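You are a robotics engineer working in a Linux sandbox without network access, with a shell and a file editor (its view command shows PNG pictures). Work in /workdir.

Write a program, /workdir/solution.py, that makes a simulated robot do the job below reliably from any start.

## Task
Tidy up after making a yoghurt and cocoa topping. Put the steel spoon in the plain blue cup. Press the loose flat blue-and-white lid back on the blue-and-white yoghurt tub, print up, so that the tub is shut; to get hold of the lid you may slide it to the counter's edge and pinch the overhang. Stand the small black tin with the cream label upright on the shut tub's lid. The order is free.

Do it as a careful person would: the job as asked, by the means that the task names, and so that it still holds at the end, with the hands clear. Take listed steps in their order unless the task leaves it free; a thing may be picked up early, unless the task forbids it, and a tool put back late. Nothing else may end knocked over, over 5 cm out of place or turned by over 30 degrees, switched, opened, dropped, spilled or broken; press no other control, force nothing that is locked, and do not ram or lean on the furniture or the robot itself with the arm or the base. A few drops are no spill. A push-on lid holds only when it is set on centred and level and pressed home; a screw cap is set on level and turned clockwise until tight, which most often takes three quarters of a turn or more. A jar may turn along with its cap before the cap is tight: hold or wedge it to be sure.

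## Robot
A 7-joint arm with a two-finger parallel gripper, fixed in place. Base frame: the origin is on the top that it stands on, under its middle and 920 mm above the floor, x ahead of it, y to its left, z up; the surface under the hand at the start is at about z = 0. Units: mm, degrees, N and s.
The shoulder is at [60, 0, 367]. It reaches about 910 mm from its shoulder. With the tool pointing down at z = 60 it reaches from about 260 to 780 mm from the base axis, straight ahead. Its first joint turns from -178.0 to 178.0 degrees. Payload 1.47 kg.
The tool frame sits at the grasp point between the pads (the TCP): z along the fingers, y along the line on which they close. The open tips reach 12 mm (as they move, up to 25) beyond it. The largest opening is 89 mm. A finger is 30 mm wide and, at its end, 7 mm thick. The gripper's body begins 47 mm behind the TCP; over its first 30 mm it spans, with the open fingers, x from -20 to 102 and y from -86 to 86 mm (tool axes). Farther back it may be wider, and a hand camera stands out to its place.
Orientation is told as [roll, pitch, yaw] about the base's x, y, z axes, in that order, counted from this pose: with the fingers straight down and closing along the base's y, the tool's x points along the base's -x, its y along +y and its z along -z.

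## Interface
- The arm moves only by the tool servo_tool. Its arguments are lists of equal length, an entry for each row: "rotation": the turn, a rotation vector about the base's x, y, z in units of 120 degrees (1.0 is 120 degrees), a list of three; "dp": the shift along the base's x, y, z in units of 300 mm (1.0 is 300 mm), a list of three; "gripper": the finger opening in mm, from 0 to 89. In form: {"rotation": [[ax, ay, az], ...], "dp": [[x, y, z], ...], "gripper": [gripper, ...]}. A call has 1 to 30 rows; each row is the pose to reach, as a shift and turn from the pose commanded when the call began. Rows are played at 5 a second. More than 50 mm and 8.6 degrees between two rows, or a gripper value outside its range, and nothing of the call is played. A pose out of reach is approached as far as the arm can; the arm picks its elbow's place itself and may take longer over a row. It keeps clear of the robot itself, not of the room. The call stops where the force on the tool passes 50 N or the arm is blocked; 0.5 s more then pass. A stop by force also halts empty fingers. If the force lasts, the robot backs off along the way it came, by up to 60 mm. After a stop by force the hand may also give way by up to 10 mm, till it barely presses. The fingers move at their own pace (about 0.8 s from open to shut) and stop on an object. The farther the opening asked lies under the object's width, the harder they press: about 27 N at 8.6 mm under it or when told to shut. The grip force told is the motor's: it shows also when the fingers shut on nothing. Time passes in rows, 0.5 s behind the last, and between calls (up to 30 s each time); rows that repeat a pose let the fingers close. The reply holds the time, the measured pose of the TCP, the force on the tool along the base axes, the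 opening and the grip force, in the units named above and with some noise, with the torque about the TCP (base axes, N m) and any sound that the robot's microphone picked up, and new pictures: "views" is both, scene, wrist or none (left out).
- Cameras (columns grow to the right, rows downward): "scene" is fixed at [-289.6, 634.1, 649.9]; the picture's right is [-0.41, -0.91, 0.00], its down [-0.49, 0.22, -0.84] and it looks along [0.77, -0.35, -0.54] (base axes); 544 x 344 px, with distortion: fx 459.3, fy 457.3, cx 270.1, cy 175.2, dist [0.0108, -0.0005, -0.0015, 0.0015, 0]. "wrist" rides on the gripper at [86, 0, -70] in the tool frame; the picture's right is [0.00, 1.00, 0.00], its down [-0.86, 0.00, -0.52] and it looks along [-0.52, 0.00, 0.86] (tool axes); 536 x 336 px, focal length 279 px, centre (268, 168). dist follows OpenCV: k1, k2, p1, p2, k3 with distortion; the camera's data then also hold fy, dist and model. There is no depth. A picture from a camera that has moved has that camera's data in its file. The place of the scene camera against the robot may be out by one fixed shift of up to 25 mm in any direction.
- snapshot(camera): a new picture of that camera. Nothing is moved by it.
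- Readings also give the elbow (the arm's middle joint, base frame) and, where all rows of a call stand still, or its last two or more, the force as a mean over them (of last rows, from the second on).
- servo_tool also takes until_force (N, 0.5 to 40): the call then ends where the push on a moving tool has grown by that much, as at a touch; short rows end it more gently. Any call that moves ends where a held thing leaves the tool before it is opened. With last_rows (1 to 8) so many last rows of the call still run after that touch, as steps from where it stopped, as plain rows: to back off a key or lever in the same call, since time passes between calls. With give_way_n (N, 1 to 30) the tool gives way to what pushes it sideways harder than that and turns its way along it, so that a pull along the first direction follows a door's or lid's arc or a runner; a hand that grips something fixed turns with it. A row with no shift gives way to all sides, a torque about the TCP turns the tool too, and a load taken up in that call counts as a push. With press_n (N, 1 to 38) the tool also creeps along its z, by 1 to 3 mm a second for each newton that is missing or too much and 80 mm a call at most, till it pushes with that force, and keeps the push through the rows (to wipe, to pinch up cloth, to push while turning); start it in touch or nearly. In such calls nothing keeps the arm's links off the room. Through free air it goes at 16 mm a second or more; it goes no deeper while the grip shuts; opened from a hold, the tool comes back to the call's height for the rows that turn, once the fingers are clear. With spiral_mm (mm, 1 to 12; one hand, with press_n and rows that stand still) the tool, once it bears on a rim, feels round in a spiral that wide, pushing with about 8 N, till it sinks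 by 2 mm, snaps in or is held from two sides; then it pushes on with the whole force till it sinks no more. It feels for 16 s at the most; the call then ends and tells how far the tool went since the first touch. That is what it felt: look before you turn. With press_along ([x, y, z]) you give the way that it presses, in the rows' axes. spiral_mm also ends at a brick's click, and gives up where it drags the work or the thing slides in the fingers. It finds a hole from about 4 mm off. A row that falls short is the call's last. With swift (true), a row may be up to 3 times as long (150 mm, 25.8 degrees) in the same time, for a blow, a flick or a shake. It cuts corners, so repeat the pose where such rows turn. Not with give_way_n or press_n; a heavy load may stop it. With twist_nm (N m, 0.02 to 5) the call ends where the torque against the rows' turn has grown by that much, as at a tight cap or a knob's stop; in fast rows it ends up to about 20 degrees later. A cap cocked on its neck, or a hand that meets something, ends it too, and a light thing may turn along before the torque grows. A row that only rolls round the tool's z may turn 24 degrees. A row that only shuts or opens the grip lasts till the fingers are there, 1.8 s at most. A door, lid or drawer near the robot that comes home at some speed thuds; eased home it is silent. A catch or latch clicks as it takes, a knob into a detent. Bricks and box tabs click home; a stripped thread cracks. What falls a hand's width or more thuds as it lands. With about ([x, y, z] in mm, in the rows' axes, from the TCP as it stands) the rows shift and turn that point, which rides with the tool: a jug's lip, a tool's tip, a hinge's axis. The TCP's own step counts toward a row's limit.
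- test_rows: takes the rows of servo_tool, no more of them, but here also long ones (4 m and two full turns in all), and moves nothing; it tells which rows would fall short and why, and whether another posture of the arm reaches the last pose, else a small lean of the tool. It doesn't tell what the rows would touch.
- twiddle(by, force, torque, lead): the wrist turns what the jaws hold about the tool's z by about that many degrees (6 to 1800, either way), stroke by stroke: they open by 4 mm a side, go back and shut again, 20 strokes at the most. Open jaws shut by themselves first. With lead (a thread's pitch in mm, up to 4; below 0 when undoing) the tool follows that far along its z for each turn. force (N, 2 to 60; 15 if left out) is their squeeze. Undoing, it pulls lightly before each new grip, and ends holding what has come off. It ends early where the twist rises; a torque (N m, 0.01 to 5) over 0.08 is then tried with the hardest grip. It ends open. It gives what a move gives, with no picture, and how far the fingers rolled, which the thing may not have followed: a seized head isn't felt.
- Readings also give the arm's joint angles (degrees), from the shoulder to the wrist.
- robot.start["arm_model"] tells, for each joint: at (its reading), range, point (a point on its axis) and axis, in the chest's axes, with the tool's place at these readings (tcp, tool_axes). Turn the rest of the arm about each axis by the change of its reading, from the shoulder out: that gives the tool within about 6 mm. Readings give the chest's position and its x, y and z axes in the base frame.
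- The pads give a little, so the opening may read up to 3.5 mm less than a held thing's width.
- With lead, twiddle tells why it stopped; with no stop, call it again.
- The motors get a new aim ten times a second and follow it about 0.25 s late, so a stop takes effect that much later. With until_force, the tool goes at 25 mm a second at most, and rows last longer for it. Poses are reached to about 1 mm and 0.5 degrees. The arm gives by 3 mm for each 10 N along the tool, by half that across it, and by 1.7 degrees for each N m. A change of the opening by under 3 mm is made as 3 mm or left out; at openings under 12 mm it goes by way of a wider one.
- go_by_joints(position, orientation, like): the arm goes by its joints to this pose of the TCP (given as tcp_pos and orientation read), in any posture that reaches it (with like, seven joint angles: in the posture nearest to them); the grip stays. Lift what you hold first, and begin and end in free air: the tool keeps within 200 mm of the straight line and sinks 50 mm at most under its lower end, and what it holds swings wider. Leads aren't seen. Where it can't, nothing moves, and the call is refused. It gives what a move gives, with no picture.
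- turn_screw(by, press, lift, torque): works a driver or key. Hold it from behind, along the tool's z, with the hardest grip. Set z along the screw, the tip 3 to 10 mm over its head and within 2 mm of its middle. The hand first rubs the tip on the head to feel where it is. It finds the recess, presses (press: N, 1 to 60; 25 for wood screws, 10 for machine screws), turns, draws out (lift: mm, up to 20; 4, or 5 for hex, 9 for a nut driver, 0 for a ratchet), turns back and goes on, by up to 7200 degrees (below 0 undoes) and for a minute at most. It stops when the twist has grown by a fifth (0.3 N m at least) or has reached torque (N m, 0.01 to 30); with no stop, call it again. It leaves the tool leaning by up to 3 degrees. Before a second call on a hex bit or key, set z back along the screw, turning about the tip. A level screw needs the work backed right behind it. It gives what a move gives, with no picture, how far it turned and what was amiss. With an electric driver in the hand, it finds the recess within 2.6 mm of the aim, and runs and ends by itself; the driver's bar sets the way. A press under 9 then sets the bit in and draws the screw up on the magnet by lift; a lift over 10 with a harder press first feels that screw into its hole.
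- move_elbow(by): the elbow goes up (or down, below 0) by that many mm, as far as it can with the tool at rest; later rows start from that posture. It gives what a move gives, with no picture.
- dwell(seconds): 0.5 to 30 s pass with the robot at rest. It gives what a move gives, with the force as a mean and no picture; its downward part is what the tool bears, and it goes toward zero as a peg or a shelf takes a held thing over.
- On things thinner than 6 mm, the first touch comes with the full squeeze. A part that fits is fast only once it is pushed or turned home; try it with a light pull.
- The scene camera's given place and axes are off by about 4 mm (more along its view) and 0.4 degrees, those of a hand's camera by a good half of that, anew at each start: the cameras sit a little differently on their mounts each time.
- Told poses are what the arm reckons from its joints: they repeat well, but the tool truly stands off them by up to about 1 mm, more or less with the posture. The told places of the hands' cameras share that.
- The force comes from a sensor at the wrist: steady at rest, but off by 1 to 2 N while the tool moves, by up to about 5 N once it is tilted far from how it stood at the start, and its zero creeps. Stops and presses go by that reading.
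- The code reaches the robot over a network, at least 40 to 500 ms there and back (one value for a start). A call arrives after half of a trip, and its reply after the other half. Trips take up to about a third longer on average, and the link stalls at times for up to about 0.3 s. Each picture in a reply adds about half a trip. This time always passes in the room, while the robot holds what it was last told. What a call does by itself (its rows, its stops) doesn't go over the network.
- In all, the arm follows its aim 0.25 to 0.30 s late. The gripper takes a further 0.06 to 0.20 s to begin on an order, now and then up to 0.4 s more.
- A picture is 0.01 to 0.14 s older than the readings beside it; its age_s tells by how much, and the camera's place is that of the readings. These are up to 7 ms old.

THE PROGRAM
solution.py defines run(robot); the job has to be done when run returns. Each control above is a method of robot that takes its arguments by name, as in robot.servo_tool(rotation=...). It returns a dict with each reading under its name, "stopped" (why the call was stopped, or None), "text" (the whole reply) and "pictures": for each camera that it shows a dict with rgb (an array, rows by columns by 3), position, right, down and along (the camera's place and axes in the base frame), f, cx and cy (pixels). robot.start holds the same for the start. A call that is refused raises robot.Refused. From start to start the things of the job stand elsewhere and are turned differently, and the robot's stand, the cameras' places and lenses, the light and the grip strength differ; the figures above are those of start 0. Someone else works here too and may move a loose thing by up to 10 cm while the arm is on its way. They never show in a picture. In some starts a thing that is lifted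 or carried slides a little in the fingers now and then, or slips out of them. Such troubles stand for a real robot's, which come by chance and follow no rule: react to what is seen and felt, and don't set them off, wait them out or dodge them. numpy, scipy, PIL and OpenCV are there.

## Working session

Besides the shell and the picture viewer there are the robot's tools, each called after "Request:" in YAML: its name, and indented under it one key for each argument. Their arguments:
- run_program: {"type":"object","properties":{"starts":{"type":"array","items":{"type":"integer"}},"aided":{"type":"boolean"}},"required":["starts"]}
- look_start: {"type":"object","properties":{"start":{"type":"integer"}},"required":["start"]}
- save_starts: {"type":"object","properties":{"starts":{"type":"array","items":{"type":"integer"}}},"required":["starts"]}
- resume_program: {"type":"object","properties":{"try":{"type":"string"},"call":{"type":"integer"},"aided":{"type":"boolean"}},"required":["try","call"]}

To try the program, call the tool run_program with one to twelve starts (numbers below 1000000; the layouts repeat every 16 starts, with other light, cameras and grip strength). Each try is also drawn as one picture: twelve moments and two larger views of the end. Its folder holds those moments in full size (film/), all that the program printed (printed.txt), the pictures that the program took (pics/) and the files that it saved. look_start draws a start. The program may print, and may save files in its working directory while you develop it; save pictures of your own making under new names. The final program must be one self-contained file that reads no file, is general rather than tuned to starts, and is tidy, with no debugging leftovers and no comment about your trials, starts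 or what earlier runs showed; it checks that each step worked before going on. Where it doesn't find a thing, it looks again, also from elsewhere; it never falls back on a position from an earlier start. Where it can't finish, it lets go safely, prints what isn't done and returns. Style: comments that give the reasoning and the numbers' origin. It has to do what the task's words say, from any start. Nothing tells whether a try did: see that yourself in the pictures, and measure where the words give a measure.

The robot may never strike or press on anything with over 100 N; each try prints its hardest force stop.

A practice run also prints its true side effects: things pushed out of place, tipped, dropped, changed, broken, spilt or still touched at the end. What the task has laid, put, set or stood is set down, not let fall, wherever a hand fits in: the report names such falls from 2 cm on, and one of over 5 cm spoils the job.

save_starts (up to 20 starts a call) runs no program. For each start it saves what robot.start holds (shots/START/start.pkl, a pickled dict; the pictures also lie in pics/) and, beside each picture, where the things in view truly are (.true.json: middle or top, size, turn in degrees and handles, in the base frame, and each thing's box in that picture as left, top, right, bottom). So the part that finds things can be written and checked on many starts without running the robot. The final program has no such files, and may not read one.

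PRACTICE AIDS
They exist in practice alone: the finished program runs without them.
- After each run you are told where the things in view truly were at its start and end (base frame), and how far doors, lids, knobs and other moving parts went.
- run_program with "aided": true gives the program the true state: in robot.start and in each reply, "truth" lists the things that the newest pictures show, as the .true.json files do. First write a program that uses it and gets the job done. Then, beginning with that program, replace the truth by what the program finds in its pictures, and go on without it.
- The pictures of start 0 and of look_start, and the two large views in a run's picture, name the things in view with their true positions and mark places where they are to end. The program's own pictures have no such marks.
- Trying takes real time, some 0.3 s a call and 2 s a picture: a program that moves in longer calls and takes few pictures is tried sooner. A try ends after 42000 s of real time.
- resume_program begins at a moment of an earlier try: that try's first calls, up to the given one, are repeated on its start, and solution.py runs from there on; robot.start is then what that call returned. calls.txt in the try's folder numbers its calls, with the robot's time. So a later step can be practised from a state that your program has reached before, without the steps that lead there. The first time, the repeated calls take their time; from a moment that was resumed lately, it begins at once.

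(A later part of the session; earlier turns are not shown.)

```bash
cd /workdir; grep -v "enter<view" runs/029_start0/trace.txt | sed -n '1,105p' | cut -c1-200
```

```text
1 first_sight_of_lid<get_bearings PIC 0 
2 first_sight_of_lid<get_bearings PIC 1 
3 jump<enter<_ent<view<first_sight_of_lid<get_bearings t 3.2 [361.7, 495.2, 315.4] F [0.4, 0.1, 0.1] w 88.8 q [ 46  15   3 105  36  55 -92]   
4 view<first_sight_of_lid<get_bearings PIC 2 
    seen lid [331.3 531.9   9.5] 1.00 err [ 1.3 -0.1]
5 jump<enter<_ent<view<survey<get_bearings t 7.1 [442.9, 676.0, 391.5] F [-0.4, 0.1, 0.7] w 88.8 q [60 36  1 73 -1 32  0]   
6 view<survey<get_bearings PIC 3 
7 jump<enter<_ent<view<survey<get_bearings t 8.9 [641.5, 574.1, 389.7] F [0.1, -0.3, 0.7] w 88.8 q [42 43  3 68 -4 23  2]   
8 view<survey<get_bearings PIC 4 
9 jump<enter<_ent<view<survey<get_bearings t 10.9 [644.2, 409.5, 396.2] F [-0.3, 0.1, 0.7] w 88.8 q [34 25  2 85 -1 39  1]   
10 view<survey<get_bearings PIC 5 
11 jump<enter<_ent<view<survey<get_bearings t 13.2 [566.2, 170.1, 395.7] F [-0.3, 0.2, 0.6] w 88.8 q [ 18  -9   0 128   0  30   0]   
12 view<survey<get_bearings PIC 6 
13 jump<enter<_ent<view<survey<get_bearings t 16.4 [350.3, 220.6, 395.6] F [0.1, 0.3, 0.1] w 88.8 q [ 19 -28   0 137  33  70 -95]   
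14 view<survey<get_bearings PIC 7 
15 jump<enter<_ent<view<survey<get_bearings t 19.5 [448.6, 457.5, 395.8] F [-0.1, -0.1, 0.6] w 88.8 q [ 38   6   7 108  26  44 -52]   
16 view<survey<get_bearings PIC 8 
    seen tub [488.1 681.2 109. ] 0.90 err [1.1 2.2]
    seen cup [406.8 170.7  85. ] 0.85 err [ 1.8 -0.3]
    seen tin [607.  582.8 115. ] 0.98 err [ 1.  -0.2]
    seen spoon [278.2 404.1   6. ] 0.90 err [ 4.  -4.8]
    plans the lid [(np.float64(21.9), [70, 230]), (np.float64(22.5), [50, 230]), (np.float64(25.7), [70, 270]), (np.float64(26.0), [30, 230])] [ 48.  53.  -2.  45.  33.  81. -92.] cam [0. 0. 0. 0. 0. 
17 jump<enter<_ent<calibrate<get_bearings t 36.3 [262.4, 415.5, 316.0] F [0.2, 0.3, 0.0] w 88.8 q [  39   -4   12  128   38   58 -103]   
18 can_follow<enter<_ent<calibrate<get_bearings every row is in reach
19 move<calibrate<get_bearings t 37.6 [261.6, 416.1, 315.9] F [0.4, 0.1, -0.1] w 88.8 q [  39   -4   12  128   38   58 -103]   
20 calibrate<get_bearings PIC 9 
    seen lid [330.  531.9   9.5] 1.00 err [ 0.  -0.1]
21 move<calibrate<get_bearings t 41.2 [357.0, 504.5, 126.3] F [0.3, 0.2, -0.1] w 88.8 q [  40   38   13  104   36   41 -112]   
22 calibrate<get_bearings PIC 10 
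    seen lid [330.2 531.3   9.5] 1.00 err [ 0.2 -0.7]
23 move<calibrate<get_bearings t 45.0 [451.9, 592.8, 314.9] F [0.3, 0.3, 0.1] w 88.8 q [ 43  53   8  45  25  80 -89]   
24 calibrate<get_bearings PIC 11 
    seen lid [331.6 531.6   9.5] 1.00 err [ 1.6 -0.4]
    plans the lid [(np.float64(22.6), [-70, 230]), (np.float64(23.4), [-50, 230]), (np.float64(26.4), [-70, 270]), (np.float64(27.1), [-50, 270])] [ 77.  -4.  -2. 128. -37.  57. 103.] cam [0. 0. 0. 0.
25 jump<enter<_ent<calibrate<get_bearings t 50.0 [310.0, 665.4, 315.3] F [-0.4, 0.0, 0.6] w 88.8 q [ 79  54   0  44 -31  81  91]   
26 can_follow<enter<_ent<calibrate<get_bearings every row is in reach
27 move<calibrate<get_bearings t 51.2 [310.1, 665.4, 315.6] F [-0.3, 0.0, 0.5] w 88.8 q [ 79  54   0  44 -31  81  91]   
28 calibrate<get_bearings PIC 12 
    seen lid [332.8 532.7   9.5] 1.00 err [2.8 0.7]
29 move<calibrate<get_bearings t 54.0 [293.7, 536.2, 125.4] F [-0.3, 0.2, 0.3] w 88.8 q [ 79  37  -4 104 -43  43 115]   
30 calibrate<get_bearings PIC 13 
    seen lid [330.6 533.8   9.5] 1.00 err [0.6 1.8]
31 move<calibrate<get_bearings t 57.0 [278.0, 407.5, 316.1] F [-0.3, 0.2, 0.3] w 88.8 q [ 76  -4  -2 128 -38  57 102]   
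32 calibrate<get_bearings PIC 14 
    seen lid [330.1 532.8   9.5] 1.00 err [0.1 0.8]
33 jump<enter<_ent<view<find<shut_tub t 60.5 [293.0, 531.3, 316.0] F [-0.5, 0.1, 0.7] w 88.8 q [ 76  15   0 105 -37  56  93]   
34 view<find<shut_tub PIC 15 
    seen spoon [276.7 404.1   6. ] 0.93 err [ 2.5 -4.7]
    seen lid [331.4 532.1   9.5] 1.00 err [1.4 0.1]
    plans push the lid [(np.float64(4.8), [-180.0, 59.0]), (np.float64(5.0), [-180.0, 59.0]), (np.float64(6.6), [-190.0, 60.0]), (np.float64(6.6), [-190.0, 60.0])] [  66.   22.   -0.   91.    0.   67.
35 jump<enter<_ent<push_lid<shut_tub t 67.7 [351.3, 531.7, 309.7] F [0.0, 0.0, 0.0] w 88.8 q [  59   27    3   83   -2   69 -118]   
36 grip<enter<_ent<push_lid<shut_tub t 69.3 [351.3, 531.7, 309.6] F [-0.1, 0.1, 0.0] w 70.0 q [  59   27    3   83   -2   69 -118]   
37 can_follow<enter<_ent<push_lid<shut_tub every row is in reach
38 move<visit<close_in<push_lid<shut_tub t 71.6 [351.3, 532.4, 135.2] F [0.0, 0.1, -0.1] w 70.0 q [  59   40    3   93   -2   47 -118]   
39 glance<close_in<push_lid<shut_tub PIC 16 
    seen lid [329.6 532.3   9.5] 1.00 err [-0.4  0.3]
40 move<visit<push_lid<shut_tub t 73.8 [389.2, 532.4, 47.7] F [-0.2, -0.1, 0.2] w 70.0 q [  56   53    3   86   -3   41 -120]    [cold brew bottle [ 498  482 -346] tilt 0 yaw -87.0] [cold brew bottle 
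41 feel<creep<push_lid<shut_tub t 76.4 [389.3, 532.1, 22.9] F [0.1, 0.1, 0.0] w 70.0 q [  57   56    2   84   -2   39 -121]    [cold brew bottle [ 373  484 -346] tilt 0 yaw -91.0] [cold brew bottle [ 
42 feel<push_lid<shut_tub t 80.0 [319.6, 532.4, 22.8] F [0.2, 0.1, 0.0] w 70.0 q [  62   51    2   95   -3   34 -114]    [lid [271 532   5] tilt 0 yaw -84.0] [cold brew bottle [ 373  484 -346] tilt 0 
    seen lid [270.9 532.3   9.5] 1.00 err [-0.1  0.3]
43 move<leave<push_lid<shut_tub t 81.0 [326.3, 531.8, 22.7] F [-0.2, 0.3, 0.0] w 70.0 q [  62   51    2   94   -3   34 -114]    [cold brew bottle [ 373  484 -346] tilt 0 yaw -91.0] [cold brew bottle [
44 move<leave<push_lid<shut_tub t 82.2 [325.7, 532.6, 47.8] F [-0.2, 0.0, 0.0] w 70.0 q [  61   48    2   95   -3   36 -114]    [cold brew bottle [ 373  484 -346] tilt 0 yaw -91.0] [cold brew bottle [
45 move<leave<push_lid<shut_tub t 83.8 [291.4, 532.5, 134.4] F [-0.1, -0.1, 0.1] w 70.0 q [  64   36    2  101   -2   44 -112]   
46 move<leave<push_lid<shut_tub t 86.0 [291.2, 532.0, 310.4] F [-0.1, 0.1, 0.0] w 70.0 q [  62   22    5   91   -2   67 -112]   
47 jump<enter<_ent<view<find<shut_tub t 87.8 [294.9, 502.2, 316.1] F [0.1, 0.3, 0.0] w 70.0 q [ 53  11   2 111  37  55 -94]   
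48 grip<enter<_ent<view<find<shut_tub t 89.5 [294.9, 502.3, 316.1] F [-0.1, 0.3, 0.0] w 88.8 q [ 53  11   2 111  37  55 -94]   
49 view<find<shut_tub PIC 17 
    seen spoon [276.3 404.1   6. ] 0.89 err [ 2.  -4.7]
    seen lid [272.4 532.    9.5] 1.00 err [ 1.4 -0. ]
50 jump<enter<_ent<view<find<shut_tub t 95.2 [468.6, 649.3, 315.1] F [-0.3, 0.2, 0.4] w 88.8 q [59 40 -1 73  1 35 -1]   
51 view<find<shut_tub PIC 18 
    seen lid [272.8 532.8   9.5] 0.74 err [1.8 0.8]
    seen tin [608.2 582.7 115. ] 0.93 err [ 2.2 -0.3]
    seen tub [488.1 679.5 109. ] 0.87 err [1.1 0.5]
    plans pinch the lid [(np.float64(15.2), [0.0, 1.0, 50.0]), (np.float64(15.7), [0.0, -1.0, 50.0]), (np.float64(16.9), [10.0, 1.0, 50.0]), (np.float64(17.3), [10.0, -1.0, 50.0])] [100.  47.  -5. 102
52 jump<enter<_ent<cover_tub<shut_tub t 101.5 [168.9, 532.2, 310.1] F [-0.5, 0.6, 1.4] w 88.8 q [105  36   1 102 -78 101  49]   
53 grip<enter<_ent<cover_tub<shut_tub t 103.3 [168.8, 532.2, 309.8] F [-0.2, 0.8, 1.2] w 39.6 q [105  36   1 102 -78 101  49]   
54 can_follow<enter<_ent<cover_tub<shut_tub every row is in reach
55 move<visit<close_in<cover_tub<shut_tub t 105.8 [168.7, 531.0, 125.4] F [-0.4, 0.6, 1.3] w 39.6 q [105  62   1  90 -77  98  63]   
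56 glance<close_in<cover_tub<shut_tub PIC 19 
    seen lid [267.8 534.7   9.5] 1.00 err [-3.2  2.7]
57 move<visit<cover_tub<shut_tub t 108.2 [163.9, 535.1, 4.8] F [-0.2, 0.5, 1.5] w 39.6 q [106  85   0  68 -76  98  64]    [cold brew bottle [ 373  484 -346] tilt 0 yaw -91.0] [cold brew bottle [ 373  
58 feel<creep<cover_tub<shut_tub t 111.8 [204.2, 534.8, 4.5] F [-0.4, 0.5, 1.3] w 39.6 q [103  83  -2  72 -78  94  65]    [cold brew bottle [ 373  484 -346] tilt 0 yaw -91.0] [cold brew bottle [ 373  
59 grip<take<cover_tub<shut_tub t 113.5 [204.0, 534.8, 4.4] F [-0.4, 0.6, 1.2] w 9.6 q [103  83  -2  72 -78  94  65]    [lid [271 532   5] tilt 1 yaw -84.0] [cold brew bottle [ 373  484 -346] tilt 0 y
60 move<visit<cover_tub<shut_tub t 114.8 [204.0, 534.2, 22.0] F [-0.4, 0.7, 0.9] w 9.6 q [103  80  -2  75 -78  94  65]    [lid [271 532  23] tilt 1 yaw -84.0] [cold brew bottle [ 373  484 -346] tilt 0
61 move<visit<cover_tub<shut_tub t 116.7 [255.0, 534.4, 70.5] F [-0.3, 0.6, 0.9] w 9.6 q [ 99  70  -4  86 -81  90  65]    [lid [322 531  71] tilt 1 yaw -84.0]
62 move<visit<cover_tub<shut_tub t 119.5 [253.9, 534.5, 214.9] F [-0.4, 0.6, 1.0] w 9.6 q [100  47  -5 101 -82  91  58]    [lid [321 531 215] tilt 1 yaw -84.0]
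63 can_follow<carry_to<cover_tub<shut_tub every row is in reach
64 move<visit<carry_to<cover_tub<shut_tub t 122.1 [333.5, 627.3, 214.3] F [-0.2, 0.5, 1.3] w 9.6 q [  92   50  -10   97 -106   71   60]    [lid [398 647 215] tilt 1 yaw -65.0]
65 glance<carry_to<cover_tub<shut_tub PIC 20 
    RECOVER <run_path>.Trouble: the tub is not where it was
66 move<leave<recover<_rec t 123.7 [332.6, 626.1, 215.5] F [-0.3, 0.5, 1.2] w 9.6 q [  92   50  -10   96 -106   71   60]    [lid [397 645 216] tilt 1 yaw -65.0]
67 move<leave<recover<_rec t 125.5 [253.4, 534.6, 214.8] F [-0.4, 0.6, 1.1] w 9.6 q [ 99  47  -4 101 -83  91  58]    [lid [321 532 215] tilt 1 yaw -84.0]
68 move<leave<recover<_rec t 127.3 [254.6, 534.4, 70.2] F [-0.3, 0.5, 1.4] w 9.6 q [ 98  70  -3  86 -82  90  65]    [lid [322 532  71] tilt 1 yaw -84.0]
69 move<leave<recover<_rec t 128.8 [203.9, 535.0, 22.2] F [-0.6, 1.0, 1.3] w 9.6 q [102  80  -1  75 -79  94  65]    [lid [271 532  23] tilt 1 yaw -84.0] [cold brew bottle [ 373  484 -346] tilt 0 yaw -
70 feel<leave<recover<_rec t 131.4 [204.3, 535.0, 4.8] F [-0.6, 0.7, 1.6] w 9.6 q [102  83  -1  72 -79  94  65]    [lid [272 532   5] tilt 1 yaw -84.0] [cold brew bottle [ 373  484 -346] tilt 0 yaw -9
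71 grip<leave<recover<_rec t 133.1 [204.4, 534.9, 4.7] F [-0.3, 0.5, 1.3] w 39.6 q [102  83  -1  72 -79  94  65]    [lid [272 532   5] tilt 0 yaw -84.0] [cold brew bottle [ 373  484 -346] tilt 0 yaw -
72 move<leave<recover<_rec t 134.3 [164.0, 533.8, 4.2] F [-0.5, 0.5, 1.3] w 39.6 q [106  84   1  69 -76  98  64]    [cold brew bottle [ 373  484 -346] tilt 0 yaw -91.0] [cold brew bottle [ 373  390 -3
73 move<leave<recover<_rec t 136.2 [168.8, 531.6, 125.2] F [-0.2, 0.6, 1.1] w 39.6 q [105  62   1  89 -77  98  63]   
74 move<leave<recover<_rec t 138.4 [168.2, 531.9, 310.2] F [-0.5, 0.6, 1.0] w 39.6 q [105  36   1 102 -78 101  49]   
    RECOVER <run_path>.Trouble: the tub is not shut
75 jump<enter<_ent<view<find<stow_spoon t 140.8 [375.6, 191.3, 315.4] F [-0.2, 0.2, 0.4] w 39.6 q [ 44 -23   3 146 -36  57 100]   
76 grip<enter<_ent<view<find<stow_spoon t 142.6 [375.7, 191.6, 315.4] F [-0.3, 0.2, 0.3] w 88.4 q [ 44 -23   3 146 -36  57 100]   
77 view<find<stow_spoon PIC 21 
    seen cup [406.9 170.3  85. ] 0.89 err [ 1.9 -0.7]
```

```bash
cd /workdir && wc -l src/*.py dev/trace.py solution.py && cat build.sh && cat src/1_core.py
```

```text
   220 src/1_core.py
   356 src/2_vision.py
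   148 src/3_plan.py
   124 src/4_routes.py
   410 src/5_job.py
    47 dev/trace.py
  1305 solution.py
  2610 total
#!/bin/bash
cd /workdir; cat src/[1-9]*.py > solution.py; [ "$1" = dev ] && cat dev/trace.py >> solution.py; python -m py_compile solution.py && wc -l solution.py
"""Shut the yoghurt tub, stand the cocoa tin on it and put the spoon in the blue cup.

Things are found by fitting their shapes to pictures of the wrist camera. Every step looks, picks
one of many routes by reach and clearance, looks again from close by, acts and checks the result.
Lengths are in mm, angles in degrees and forces in N, in the base frame unless said otherwise.
"""
from collections import namedtuple

import cv2
import numpy as np
from scipy import ndimage
from scipy.optimize import least_squares
from scipy.spatial.transform import Rotation

# Sizes of the things, as measured on them.
LID_R, LID_H, LABEL_R = 49.0, 9.5, 33.5
TUB_R, TUB_H, SHUT_H = 45.0, 109.0, 113.0
CUP_R, CUP_INNER_R, CUP_H, CUP_FLOOR = 46.0, 43.5, 85.0, 8.0
TIN_R, CAP_R, CAP_H, KNOB_R, KNOB_H = 35.0, 37.0, 88.0, 13.0, 115.0
SPOON_L, SPOON_H, BOWL_R, BOWL_Z, HANDLE_W, HANDLE_Z = 172.0, 15.0, 19.0, 9.0, 9.0, 6.0

OPEN = 89.0
FINGER_W = 30.0
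CAMERA_AT = np.array([86.0, 0.0, -70.0])   # in the tool frame, from the robot's description
CAMERA_LEAN = 31.0                         # its view against the fingers: asin(0.52)
TRAVEL_Z = 310.0    # clears the tallest things (240) although a joint move may sink by 50
UP = np.array([0.0, 0.0, 1.0])


class Trouble(Exception):
    """A step did not go as meant. It may be tried again."""


# ------------------------------------------------------------------------------------ geometry

def unit(v):
    return v / np.linalg.norm(v)


def heading(az):
    a = np.radians(az)
    return np.stack([np.cos(a), np.sin(a), np.zeros_like(a)], -1)


def azimuth(v):
    return np.degrees(np.arctan2(v[1], v[0]))


def at(p, z):
    """The point at height z over or under p."""
    return np.array([p[0], p[1], z], float)


def apart(a, b):
    """Distance as seen from above."""
    return np.hypot(a[0] - b[0], a[1] - b[1])


def leaning(az, tilt):
    """Tool axes: the fingers lean from straight down towards az, with the camera on that side."""
    s, c = np.sin(np.radians(tilt)), np.cos(np.radians(tilt))
    x, z = c * heading(az) + s * UP, s * heading(az) - c * UP
    return np.column_stack([x, np.cross(z, x), z])


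def lying(az, side, dip=0.0):
    """Tool axes: one finger over the other, pointing to az; camera to the left (1) or right (-1)."""
    x, z = heading(az + 90 * side), leaning(az, 90 - dip)[:, 2]
    return np.column_stack([x, np.cross(z, x), z])


def tip_reach(opening):
    """How far the finger tips stand out beyond the TCP: they swing on links as they close."""
    return np.interp(opening, [0, 20, 45, 70, 89], [25.1, 26.4, 24.4, 19.6, 13.2])


def blend(a, b, share):
    """The pose at this share of the way from pose a to pose b. Works on stacks of poses too."""
    turn = Rotation.from_matrix(b[1] @ np.swapaxes(a[1], -1, -2)).as_rotvec()
    return a[0] + share * (b[0] - a[0]), Rotation.from_rotvec(share * turn).as_matrix() @ a[1]


def angle_between(Ra, Rb):
    return np.degrees(Rotation.from_matrix(Rb @ np.swapaxes(Ra, -1, -2)).magnitude())


# ----------------------------------------------------------------------------------------- arm

class Arm:
    """The robot's calls, in terms of poses (position, tool axes) in the base frame."""
    DOWN = np.diag([-1.0, 1.0, -1.0])   # the tool axes at orientation [0, 0, 0]

    def __init__(self, robot):
        self.robot = robot
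        self.note(robot.start)
        self.opening = min(self.width, OPEN)
        self.camera_error = np.zeros(6)

    def note(self, reply):
        self.reply = reply
        self.p = np.array(reply["tcp_pos"], float)
        self.R = Rotation.from_euler("xyz", reply["orientation"], degrees=True).as_matrix() @ self.DOWN
        self.q = np.radians(reply["joint angles"])
        self.width = reply["gripper_width"]
        self.force = np.array(reply["ft_force"], float)

    def rows(self, poses):
        turns = [Rotation.from_matrix(R @ self.R.T).as_rotvec(degrees=True) for _, R in poses]
        return dict(rotation=[(turn / 120).tolist() for turn in turns],
                    dp=[((p - self.p) / 300).tolist() for p, _ in poses],
                    gripper=[float(self.opening)] * len(poses))

    def play(self, poses, **guards):
        """Plays one row for each pose. True if a guard (until_force) ended it at a touch."""
        for first in range(0, len(poses), 30):
            self.note(self.robot.servo_tool(**self.rows(poses[first:first + 30]), **guards))
            why = self.reply["stopped"]
            if why and "until_force" in guards and "force on the tool changed" in why:
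                return True
            if why:
                raise Trouble(why)
            if any(key.startswith("out of reach") for key in self.reply):
                raise Trouble("a pose was out of reach")
        return False

    def move(self, p=None, R=None, step=30.0, **guards):
        """A straight move in rows of `step` mm and 5 degrees on average, eased at both ends.

        Easing makes the middle rows pi/2 times as long, which stays under 50 mm and 8.6 degrees.
        """
        here = self.p, self.R
        goal = self.p if p is None else p, self.R if R is None else R
        count = int(max(np.linalg.norm(goal[0] - self.p) / step, angle_between(self.R, goal[1]) / 5)) + 1
        shares = (1 - np.cos(np.pi * np.arange(1, count + 1) / count)) / 2
        return self.play([blend(here, goal, share) for share in shares], **guards)

    def feel(self, p, force, step=2.0):
        """Goes towards p at an even pace till the tool touches something. True if it did."""
        count = int(np.linalg.norm(p - self.p) / step) + 1
        line = np.linspace(self.p, p, count + 1)[1:]
        return self.play([(point, self.R) for point in line], until_force=force)

    def grip(self, opening):
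        self.opening = opening
        self.play([(self.p, self.R)] * 2)

    def can_follow(self, stops):
        """The robot's own word on whether it reaches these poses one after the other."""
        return "would fall short" not in self.robot.test_rows(**self.rows([(s.p, s.R) for s in stops]))

    def jump(self, p, R, q):
        """Goes by joints to a pose in free air, in the posture q. False if the robot refuses."""
        orientation = Rotation.from_matrix(R @ self.DOWN).as_euler("xyz", degrees=True)
        try:
            self.note(self.robot.go_by_joints(position=p.tolist(), orientation=orientation.tolist(),
                                              like=np.degrees(q).tolist()))
        except self.robot.Refused:
            return False
        if self.reply["stopped"]:
            raise Trouble(self.reply["stopped"])
        return True

    def picture(self, camera="wrist"):
        data = self.robot.snapshot(camera=camera)["pictures"][camera]
        return Picture(data, self).correct(self.camera_error) if camera == "wrist" else Picture(data)


class Kinematics:
    """Poses from joint angles and back, for many postures at once, from the robot's arm model."""
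    LEVER = 200.0   # mm of position error that weigh as much as a radian

    def __init__(self, start):
        model = start["arm_model"]
        chest, origin = np.array(start["chest axes"], float).T, np.array(start["chest position"])
        self.zero, self.limits = np.radians(model["at"]), np.radians(model["range"])
        self.points = np.array(model["point"]) @ chest.T + origin
        self.axes = np.array([unit(chest @ axis) for axis in model["axis"]])
        self.tcp = chest @ model["tcp"] + origin
        self.tool = Rotation.from_matrix(chest @ np.array(model["tool_axes"]).T).as_matrix()
        self.cross = np.array([np.cross(np.eye(3), axis) for axis in self.axes])
        self.shoulder = self.points[1]

    def forward(self, q):
        """TCP, tool axes, and a point on each joint's axis with that axis."""
        R, shift = np.tile(np.eye(3), (len(q), 1, 1)), np.zeros((len(q), 3))
        points, axes = np.empty((2, len(q), 7, 3))
        for i, K in enumerate(self.cross):
            points[:, i], axes[:, i] = R @ self.points[i] + shift, R @ self.axes[i]
            turn = (q[:, i] - self.zero[i])[:, None, None]
            R = R @ (np.eye(3) + np.sin(turn) * K + (1 - np.cos(turn)) * (K @ K))
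            shift = points[:, i] - R @ self.points[i]
        return R @ self.tcp + shift, R @ self.tool, points, axes

    def solve(self, q, p, R, steps, raise_elbow=0):
        """Damped least squares from q. Gives the angles, the miss in mm and the arm's agility."""
        for step in range(steps):
            tcp, tool, points, axes = self.forward(q)
            twist = np.cross(tool, R, axis=1).sum(2) / 2
            error = np.hstack([(p - tcp) / self.LEVER, twist])
            J = np.concatenate([np.cross(axes, tcp[:, None] - points) / self.LEVER, axes], 2)
            JJ = J.transpose(0, 2, 1) @ J
            wish = np.zeros_like(q)     # the third joint at zero puts the elbow on top
            wish[:, 2] = -0.5 * q[:, 2] * (step < raise_elbow)
            rest = error - (wish[:, None] @ J)[:, 0]
            change = wish + (J @ np.linalg.solve(JJ + 0.003 * np.eye(6), rest[..., None]))[..., 0]
            change /= np.maximum(1, np.abs(change).max(1, keepdims=True) / 0.4)
            q = np.clip(q + change, *self.limits.T)
        miss = self.LEVER * (np.linalg.norm(error, axis=1) + np.linalg.norm(tool - R, axis=(1, 2)) / 2)
        return q, miss, np.sqrt(np.abs(np.linalg.eigvalsh(JJ)[:, 0]))

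    def guesses(self, p):
        """Postures to solve from: elbow up and facing p, with the wrist in its various ways."""
        wrists = np.radians([(j5, j6, j7) for j5, j6 in ((0, 60), (-90, 70), (90, 70), (0, -40))
                             for j7 in (-110, 0, 110)])
        q = np.zeros((len(p), len(wrists), 7))
        q[..., 0] = np.arctan2(p[:, 1] - self.shoulder[1], p[:, 0] - self.shoulder[0])[:, None]
        q[..., 1], q[..., 3], q[..., 4:] = np.radians(25), np.radians(100), wrists
        return q
```

```bash
cd /workdir && cat src/2_vision.py
```

```text
# -------------------------------------------------------------------------------------- seeing

class Picture:
    """A picture with its camera. `grey` is brightness; `blue` is above 0 for blue, below for brown."""

    def __init__(self, data, arm=None):
        self.told = np.array(data["position"], float), np.array([data["right"], data["down"], data["along"]], float)
        self.eye, self.axes = self.told
        self.focal = np.array([data["f"], data.get("fy", data["f"])], float)
        self.centre = np.array([data["cx"], data["cy"]], float)
        rgb = np.asarray(data["rgb"], np.float32) / 255
        if "dist" in data:
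            lens = np.diag([*self.focal, 1.0])
            lens[:2, 2] = self.centre
            rgb = cv2.undistort(rgb, lens, np.array(data["dist"], float))
        # Most of what is bright here is white, so the brightest tenth shows the colour cast.
        cast = np.median(rgb[rgb.min(2) >= np.percentile(rgb.min(2), 90)], 0) + 0.01
        red, _, blue = np.moveaxis(cv2.GaussianBlur(rgb, (0, 0), 0.6) * cast.mean() / cast, 2, 0)
        self.grey, self.blue = rgb.mean(2), (blue - red) / (blue + red + 0.15)
        if arm is not None:
            balls = np.array([ball for ball in finger_balls(arm.width) if ball[2] > CAMERA_AT[2]])
            for finger in (balls[0::2], balls[1::2]):
                hidden = self.cover(arm.p + finger[:, :3] @ arm.R.T, finger[:, 3] + 1.5)
                self.grey[hidden] = self.blue[hidden] = np.nan

    def correct(self, error):
        """Allows for the camera's error on its mount: a shift and a turn in its own axes."""
        eye, axes = self.told
        self.eye, self.axes = eye + error[:3] @ axes, Rotation.from_rotvec(error[3:], degrees=True).as_matrix() @ axes
        return self

    def pixels(self, X):
        local = (X - self.eye) @ self.axes.T
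        return self.centre + self.focal * local[..., :2] / np.maximum(local[..., 2:], 1e-3)

    def on_level(self, pixels, z):
        """Where the rays through these pixels come down to the height z."""
        rays = (pixels - self.centre) / self.focal @ self.axes[:2] + self.axes[2]
        return self.eye + rays * (z - self.eye[2]) / np.minimum(rays[..., 2:], -1e-3)

    def read(self, channel, X):
        """The channel's values at the points X; NaN outside the picture and behind the fingers."""
        u, v = np.moveaxis(self.pixels(X), -1, 0)
        return ndimage.map_coordinates(channel, [v, u], order=1, cval=np.nan)

    def cover(self, centres, radii):
        """The pixels within the convex outline of these balls."""
        rims = centres[:, None] + np.asarray(radii)[:, None, None] * (AROUND @ self.axes)
        outline = np.clip(self.pixels(rims.reshape(-1, 3)), -3000, 3000).astype(np.int32)
        return cv2.fillConvexPoly(np.zeros(self.grey.shape, np.uint8), cv2.convexHull(outline), 1) > 0

    def grain(self, X):
        """The size of a pixel at X."""
        return (X - self.eye) @ self.axes[2] / self.focal[0]

    def slant(self, X):
        return np.degrees(np.arctan2(apart(X, self.eye), self.eye[2] - X[2]))


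AROUND = heading(np.arange(0, 360, 15.0))


def ramp(value, low, high):
    return np.clip((value - low) / (high - low), 0, 1)


def contrast(a, b):
    """How much brighter a is than b, whatever the exposure."""
    return (a - b) / (a + b + 0.1)


def share(evidence, least=0.5):
    """Mean of the evidence that is in view. Less than the share `least` in view counts as against."""
    return np.nansum(evidence, -1) / np.maximum(np.isfinite(evidence).sum(-1), least * evidence.shape[-1])


def ring(picture, channel, centres, radius, drop=0.0):
    """Values round level circles. The side that faces the camera is taken `drop` lower."""
    X = centres[:, None] + np.reshape(radius, (-1, 1, 1)) * AROUND
    X[..., 2] -= drop * (((picture.eye - X) * AROUND).sum(-1) > 0)
    return picture.read(channel, X)


def skyline(picture, centres, radius, directions=AROUND):
    """1 where a rim stands against the background, NaN where the wall under it shows instead."""
    towards = (picture.eye - centres) @ directions.T - radius
    return np.where(towards < 0.1 * (picture.eye[2] - centres[:, 2:]), 1.0, np.nan)


def lid_look(picture, c):
    """A white label within a blue ring that ends at the lid's edge."""
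    label, band, beyond = (ring(picture, picture.blue, c, r, drop) for r, drop in ((28, 0), (40, 0), (55, LID_H)))
    lit = contrast(ring(picture, picture.grey, c, 28), ring(picture, picture.grey, c, 40))
    return share(ramp(band - label, 0.02, 0.1) * ramp(lit, 0, 0.05), 0.7) * ramp(share(ramp(band - beyond, 0, 0.08)), 0.3, 0.7)


def vessel_look(picture, c, radius):
    """How well a white opening of this radius shows, and how much of its rim is blue."""
    margin, sky = np.maximum(2 * picture.grain(c), 2.5), skyline(picture, c, radius)
    inner, outer = (ring(picture, picture.grey, c, radius + way * margin) for way in (-1, 1))
    edge = share(ramp(contrast(inner, outer), 0.05, 0.25) * sky, 0.45)
    hollow = ring(picture, picture.grey, c, 0.75 * radius)
    filled = share(ramp(contrast(hollow, np.nanmedian(outer, 1)[:, None]), -0.1, 0.1))
    rim = np.fmax.reduce([ring(picture, picture.blue, c, radius + way * margin) for way in (-1, -0.5, 0, 0.5, 1)])
    inside = ring(picture, picture.blue, c, radius - 2.5 * margin)
    return edge * filled * (share(ramp(inside, 0.05, 0.15)) < 0.2), share(ramp(rim - inside, 0.06, 0.12) * sky, 0.4)


def tub_look(picture, c):
    white, blue_rim = vessel_look(picture, c, TUB_R)
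    return white * (1 - ramp(blue_rim, 0.25, 0.6))


def cup_look(picture, c):
    white, blue_rim = vessel_look(picture, c, CUP_INNER_R)
    return white * ramp(blue_rim, 0.25, 0.6)


def tin_look(picture, c):
    """The brown knob on the black cap."""
    knob, round_it = (ring(picture, picture.blue, c, r, 8) for r in (0.6 * KNOB_R, 1.4 * KNOB_R))
    lit = np.nanmedian(ring(picture, picture.grey, c, 0.5 * KNOB_R), 1)[:, None]
    cap = ring(picture, picture.grey, c - (KNOB_H - CAP_H) * UP, 0.8 * CAP_R)
    return share(ramp(round_it - knob, 0.04, 0.18) * ramp(-knob, 0.08, 0.16), 0.8) * share(ramp(contrast(lit, cap), -0.05, 0.12))


def best_places(picture, look, z, near=None, within=np.inf, count=4):
    """The places at height z where a look fits best, as (score, place); every other pixel is tried."""
    v, u = np.mgrid[0:picture.grey.shape[0]:2, 0:picture.grey.shape[1]:2]
    places = picture.on_level(np.stack([u, v], -1), z)
    tried = (picture.grey[v, u] > 0.12) & (np.linalg.norm(places - picture.eye, axis=-1) < 1800)
    if near is not None:
        tried &= np.linalg.norm((places - near)[..., :2], axis=-1) < within
    scores = np.zeros(u.shape)
    scores[tried] = look(picture, places[tried])
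    scores = ndimage.gaussian_filter(scores, 0.4)
    peaks = (scores == ndimage.maximum_filter(scores, 9)) & (scores > 0.15)
    return sorted(zip(scores[peaks], places[peaks]), key=lambda peak: -peak[0])[:count]


def steepest_fall(picture, channel, starts, ways, reach):
    """How far along each way, within +-reach, the channel falls fastest. NaN where it does not."""
    steps = np.linspace(-reach, reach, 33)
    values = picture.read(channel, starts[:, None] + steps[:, None] * ways[..., None, :])
    fall = -ndimage.gaussian_filter1d(values, 2.0, order=1, mode="nearest")
    fall = np.where(np.isfinite(fall).all(1, keepdims=True), fall, 0)
    peak = fall.max(1, keepdims=True)
    weight = np.maximum(fall - 0.6 * peak, 0) * (np.abs(steps - steps[fall.argmax(1), None]) < reach / 2)
    clear = (peak[:, 0] > max(0.25 * np.percentile(peak, 75), 0.002)) & (fall[:, [0, -1]].max(1) < 0.7 * peak[:, 0])
    return np.where(clear, weight @ steps / (weight.sum(1) + 1e-12), np.nan)


def fit_circle(picture, channel, centre, radius, drop=0.0, only_skyline=False):
    """Fits a level circle to where the channel falls outwards: its centre, radius and support.

    The radius is free where the edge shows all round; else it is held to the one given.
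    """
    ways = heading(np.arange(0, 360, 4.0))
    size = radius
    for reach in (5, 3.5, 3.5):
        grain = picture.grain(centre)
        X = centre + size * ways
        X[:, 2] -= drop * (((picture.eye - X) * ways).sum(1) > 0)
        found = steepest_fall(picture, channel, X, ways, reach * grain)
        if only_skyline:
            found *= skyline(picture, centre[None], radius, ways)[0]
        seen = np.isfinite(found)
        if seen.sum() < 20:
            return centre, size, 0.0
        points = (X + found[:, None] * ways)[seen, :2]
        hold = 0.1 if np.linalg.norm(ways[seen].mean(0)) < 0.35 else 1.0
        fit = least_squares(lambda c: np.append(np.linalg.norm(points - c[:2], axis=1) - c[2], [hold * (c[2] - radius)] * 20),
                            [*centre[:2], size], loss="soft_l1", f_scale=0.3 * grain)
        centre, size = at(fit.x, centre[2]), fit.x[2]
    return centre, size, (np.abs(fit.fun[:len(points)]) < grain).sum() / len(ways)


Sighting = namedtuple("Sighting", "score p way", defaults=(None,))


def see_lid(picture, z=LID_H, **where):
    for score, p in best_places(picture, lid_look, z, **where):
        p, radius, support = fit_circle(picture, picture.grey, p, LABEL_R)
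        yield Sighting(score * ramp(support, 0.2, 0.5) * (1 - ramp(abs(radius / LABEL_R - 1), 0.06, 0.12)), p)


def see_vessel(picture, look, z, radius, where):
    for score, p in best_places(picture, look, z, **where):
        p, size, support = fit_circle(picture, picture.grey, p, radius, only_skyline=True)
        yield Sighting(score * ramp(support, 0.15, 0.45) * (1 - ramp(abs(size / radius - 1), 0.05, 0.09)), p)


def see_tub(picture, **where):
    return see_vessel(picture, tub_look, TUB_H, TUB_R, where)


def see_cup(picture, **where):
    return see_vessel(picture, cup_look, CUP_H, CUP_INNER_R, where)


def see_tin(picture, z=KNOB_H, **where):
    for score, p in best_places(picture, tin_look, z, **where):
        p, _, support = fit_circle(picture, -picture.blue * picture.grey, p, KNOB_R, drop=6)
        yield Sighting(score * ramp(support, 0.2, 0.5), p)


def ridge(left, middle, right):
    return ramp(contrast(middle, np.maximum(left, right)), 0.03, 0.2)


def bright_strips(picture, middle, half):
    """The middles and ways of the strips, as wide and long as the spoon's handle, that show best."""
    steps = np.arange(-half, half + 1, 2.0)
    size, centre = len(steps), (len(steps) - 1) / 2
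    plan = picture.read(picture.grey, middle + np.stack(np.broadcast_arrays(steps, steps[:, None], 0), -1))
    found = []
    for az in range(0, 180, 3):
        turn = cv2.getRotationMatrix2D((centre, centre), az, 1)
        turned = cv2.warpAffine(plan, turn, (size, size), borderValue=np.nan)
        strip = cv2.blur(np.nan_to_num(ridge(np.roll(turned, 4, 0), turned, np.roll(turned, -4, 0))), (61, 3))
        _, score, _, (u, v) = cv2.minMaxLoc(strip)
        found.append((score, middle + steps[u] * heading(az) + steps[v] * heading(az + 90), heading(az)))
    peaks = [b for a, b, c in zip(found[-1:] + found, found, found[1:] + found) if b[0] >= max(a[0], c[0], 0.3)]
    return [peak[1:] for peak in sorted(peaks, key=lambda peak: -peak[0])[:5]]


def see_spoon(picture, near=None, within=380.0):
    """The handle is a bright strip, with a free end and a bowl. Gives the bowl and the handle's way.

    The handle is looked for first, because the bowl mirrors the room and may hardly show.
    """
    middle = picture.on_level(picture.centre, HANDLE_Z) if near is None else at(near, HANDLE_Z)
    for p, way in bright_strips(picture, middle, within + SPOON_L):
        line, across = p + np.arange(-60, 61, 4)[:, None] * way, np.cross(UP, way)
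        left, right = (steepest_fall(picture, picture.grey, line + side * HANDLE_W / 2, side, 6) for side in (across, -across))
        good = np.abs(left + right) < 3
        if good.sum() < 12:
            continue
        middles = (line + (left - right)[:, None] / 2 * across)[good, :2].astype(np.float32)
        line = cv2.fitLine(middles, cv2.DIST_HUBER, 1, 0.01, 0.01)[:, 0]
        p, way = at(line[2:], HANDLE_Z), at(line[:2], 0)
        for way in (way, -way):
            bowls = p - np.arange(40, 140)[:, None] * way
            strip = bowls[:, None] + np.arange(BOWL_R + 3, SPOON_L - BOWL_R + 19, 2)[:, None] * way
            strip = ridge(*(picture.read(picture.grey, strip + side * HANDLE_W * across) for side in (-1, 0, 1)))
            handle, end = share(strip[:, :-10], 0.8), share(strip[:, -15:-10]) * (1 - share(strip[:, -8:]))
            inner, outer = (ring(picture, picture.grey, at(UP, BOWL_Z - HANDLE_Z) + bowls, BOWL_R + r) for r in (-4, 4))
            bowl = share(ramp(contrast(inner, outer), 0.03, 0.25), 0.8)
            scores = handle * (0.2 + 0.25 * end + 0.55 * ramp(bowl, 0.1, 0.8))
            k = ndimage.gaussian_filter1d(scores, 1.5).argmax()
            if near is None or apart(bowls[k], near) < within:
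                yield Sighting(scores[k], bowls[k], way)


def best(sightings, least=0.45):
    """The best of some sightings, or None if none is good."""
    return max((s for s in sightings if s.score >= least), key=lambda s: s.score, default=None)


class Edge:
    """The counter's front edge, and the stretch of it along which open floor was seen."""

    def __init__(self, pictures, lid):
        # Coarse: of the lines near the lid, the one with most dark counter before bright floor.
        outward = heading(np.arange(0, 360, 2.0))[:, None, None]
        distance = np.arange(0, 260, 3.0)[:, None, None]
        X = at(lid, 0) + distance * outward + np.arange(-240, 241, 20)[:, None] * np.cross(UP, outward)
        votes = 0
        for picture in pictures:
            near, far = (contrast(*(picture.read(picture.grey, X + side * outward) for side in sides))
                         for sides in ((5, -5), (45, -25)))
            over_counter = ((X[:, :, :1] - picture.eye) * outward).sum(-1) > 20   # else the doors show
            votes = votes + np.nansum(ramp(near, 0.02, 0.2) * ramp(far, 0.02, 0.2) * over_counter, -1)
        i, j = np.unravel_index(votes.argmax(), votes.shape)
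        self.point, self.inward = X[i, j, 12], -outward[i, 0, 0]
        if votes[i, j] < 5:
            raise Trouble("the counter's edge does not show")
        pictures = [picture for picture in pictures if self.inside(picture.eye) > 20]
        for reach in (9, 5):
            line = self.point + np.arange(-300, 301, 6)[:, None] * self.along
            found = np.concatenate([line + steepest_fall(picture, picture.grey, line, self.inward, reach)[:, None] * self.inward
                                    for picture in pictures])
            found = found[np.isfinite(found[:, 0]), :2].astype(np.float32)
            fit = cv2.fitLine(found, cv2.DIST_L1, 0, 0.01, 0.01)[:, 0]
            normal = at((-fit[1], fit[0]), 0)
            self.inward = normal * np.sign(normal @ self.inward)
            self.point = self.point + ((at(fit[2:], 0) - self.point) @ self.inward) * self.inward
        # The aisle reaches as far along the edge as the floor shows beyond it.
        steps = np.arange(-700, 701, 10)
        X = self.point + steps[:, None, None] * self.along - np.arange(10, 70, 10)[:, None] * self.inward
        grey = np.fmax.reduce([np.median(picture.read(picture.grey, X), 1) for picture in pictures])
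        self.floor_grey = np.nanpercentile(grey, 75)
        floor = grey > 0.55 * self.floor_grey
        runs = ndimage.label(ndimage.binary_closing(floor | np.isnan(grey), np.ones(7), border_value=1))[0]
        self.span = steps[floor & (runs == np.bincount(runs[floor]).argmax())][[0, -1]]

    @property
    def along(self):
        return np.cross(UP, self.inward)

    def inside(self, X):
        return (X - self.point) @ self.inward

    def into_aisle(self, X):
        along = (X - self.point) @ self.along
        return np.minimum(-self.inside(X), np.minimum(along - self.span[0], self.span[1] - along))


class Clutter:
    """Where the wall and other bright things stand: wherever no picture sees the dark counter."""
    CELL, HEIGHT = 8.0, 220.0

    def __init__(self, edge):
        self.corner = edge.point + 320 * edge.inward - [600, 600, -12]
        self.X = self.corner + self.CELL * np.moveaxis(np.indices((151, 151, 3)), 0, -1)
        self.dark = 0.3 * edge.floor_grey
        self.free = edge.inside(self.X) < 100
        self.bright = np.zeros(self.free.shape, int)
        self.field = np.full(self.free.shape[:2], 500.0)

    def carve(self, picture, cylinders):
        """Adds a picture, less the parts of it that show these known cylinders."""
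        grey = ndimage.grey_closing(np.nan_to_num(picture.grey), 5)    # wipes out print and grout
        grey[np.isnan(picture.grey)] = np.nan
        for c, radius, top in cylinders:
            hoops = np.concatenate([at(c, z) + radius * AROUND for z in (0, top)])
            grey[picture.cover(hoops, [4.0] * len(hoops))] = np.nan
        values = picture.read(grey, self.X)
        self.free |= values < self.dark
        self.bright += values >= self.dark
        # Glare moves from picture to picture; the specks that it leaves are dropped.
        solid = ndimage.binary_opening((~self.free & (self.bright >= 2)).all(2), np.ones((4, 4)))
        if solid.any():
            self.field = self.CELL * (ndimage.distance_transform_edt(~solid) - ndimage.distance_transform_edt(solid) / 2 - 0.5)

    def gap(self, X):
        cells = np.moveaxis((X - self.corner)[..., :2] / self.CELL, -1, 0)
        return outside(ndimage.map_coordinates(self.field, cells, order=1, mode="nearest"), X[..., 2] - self.HEIGHT)


def camera_error(pictures, labels):
    """The wrist camera's error on its mount, from sightings of one label; None if they disagree.

    The weights are the spreads that the robot's description gives: some 3 mm and 0.3 degrees.
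    """
    seen = [picture.pixels(label) for picture, label in zip(pictures, labels)]

    def misfit(x):
        place = at(x[6:], labels[0][2])
        misses = [picture.correct(x[:6]).pixels(place) - pixel for picture, pixel in zip(pictures, seen)]
        return np.append(np.array(misses) / 0.25, x[:6] / [3, 3, 5, 0.3, 0.3, 0.3])

    fit = least_squares(misfit, [0, 0, 0, 0, 0, 0, *labels[0][:2]])
    return fit.x[:6] if np.abs(fit.fun[:-6]).max() < 5 else None
```

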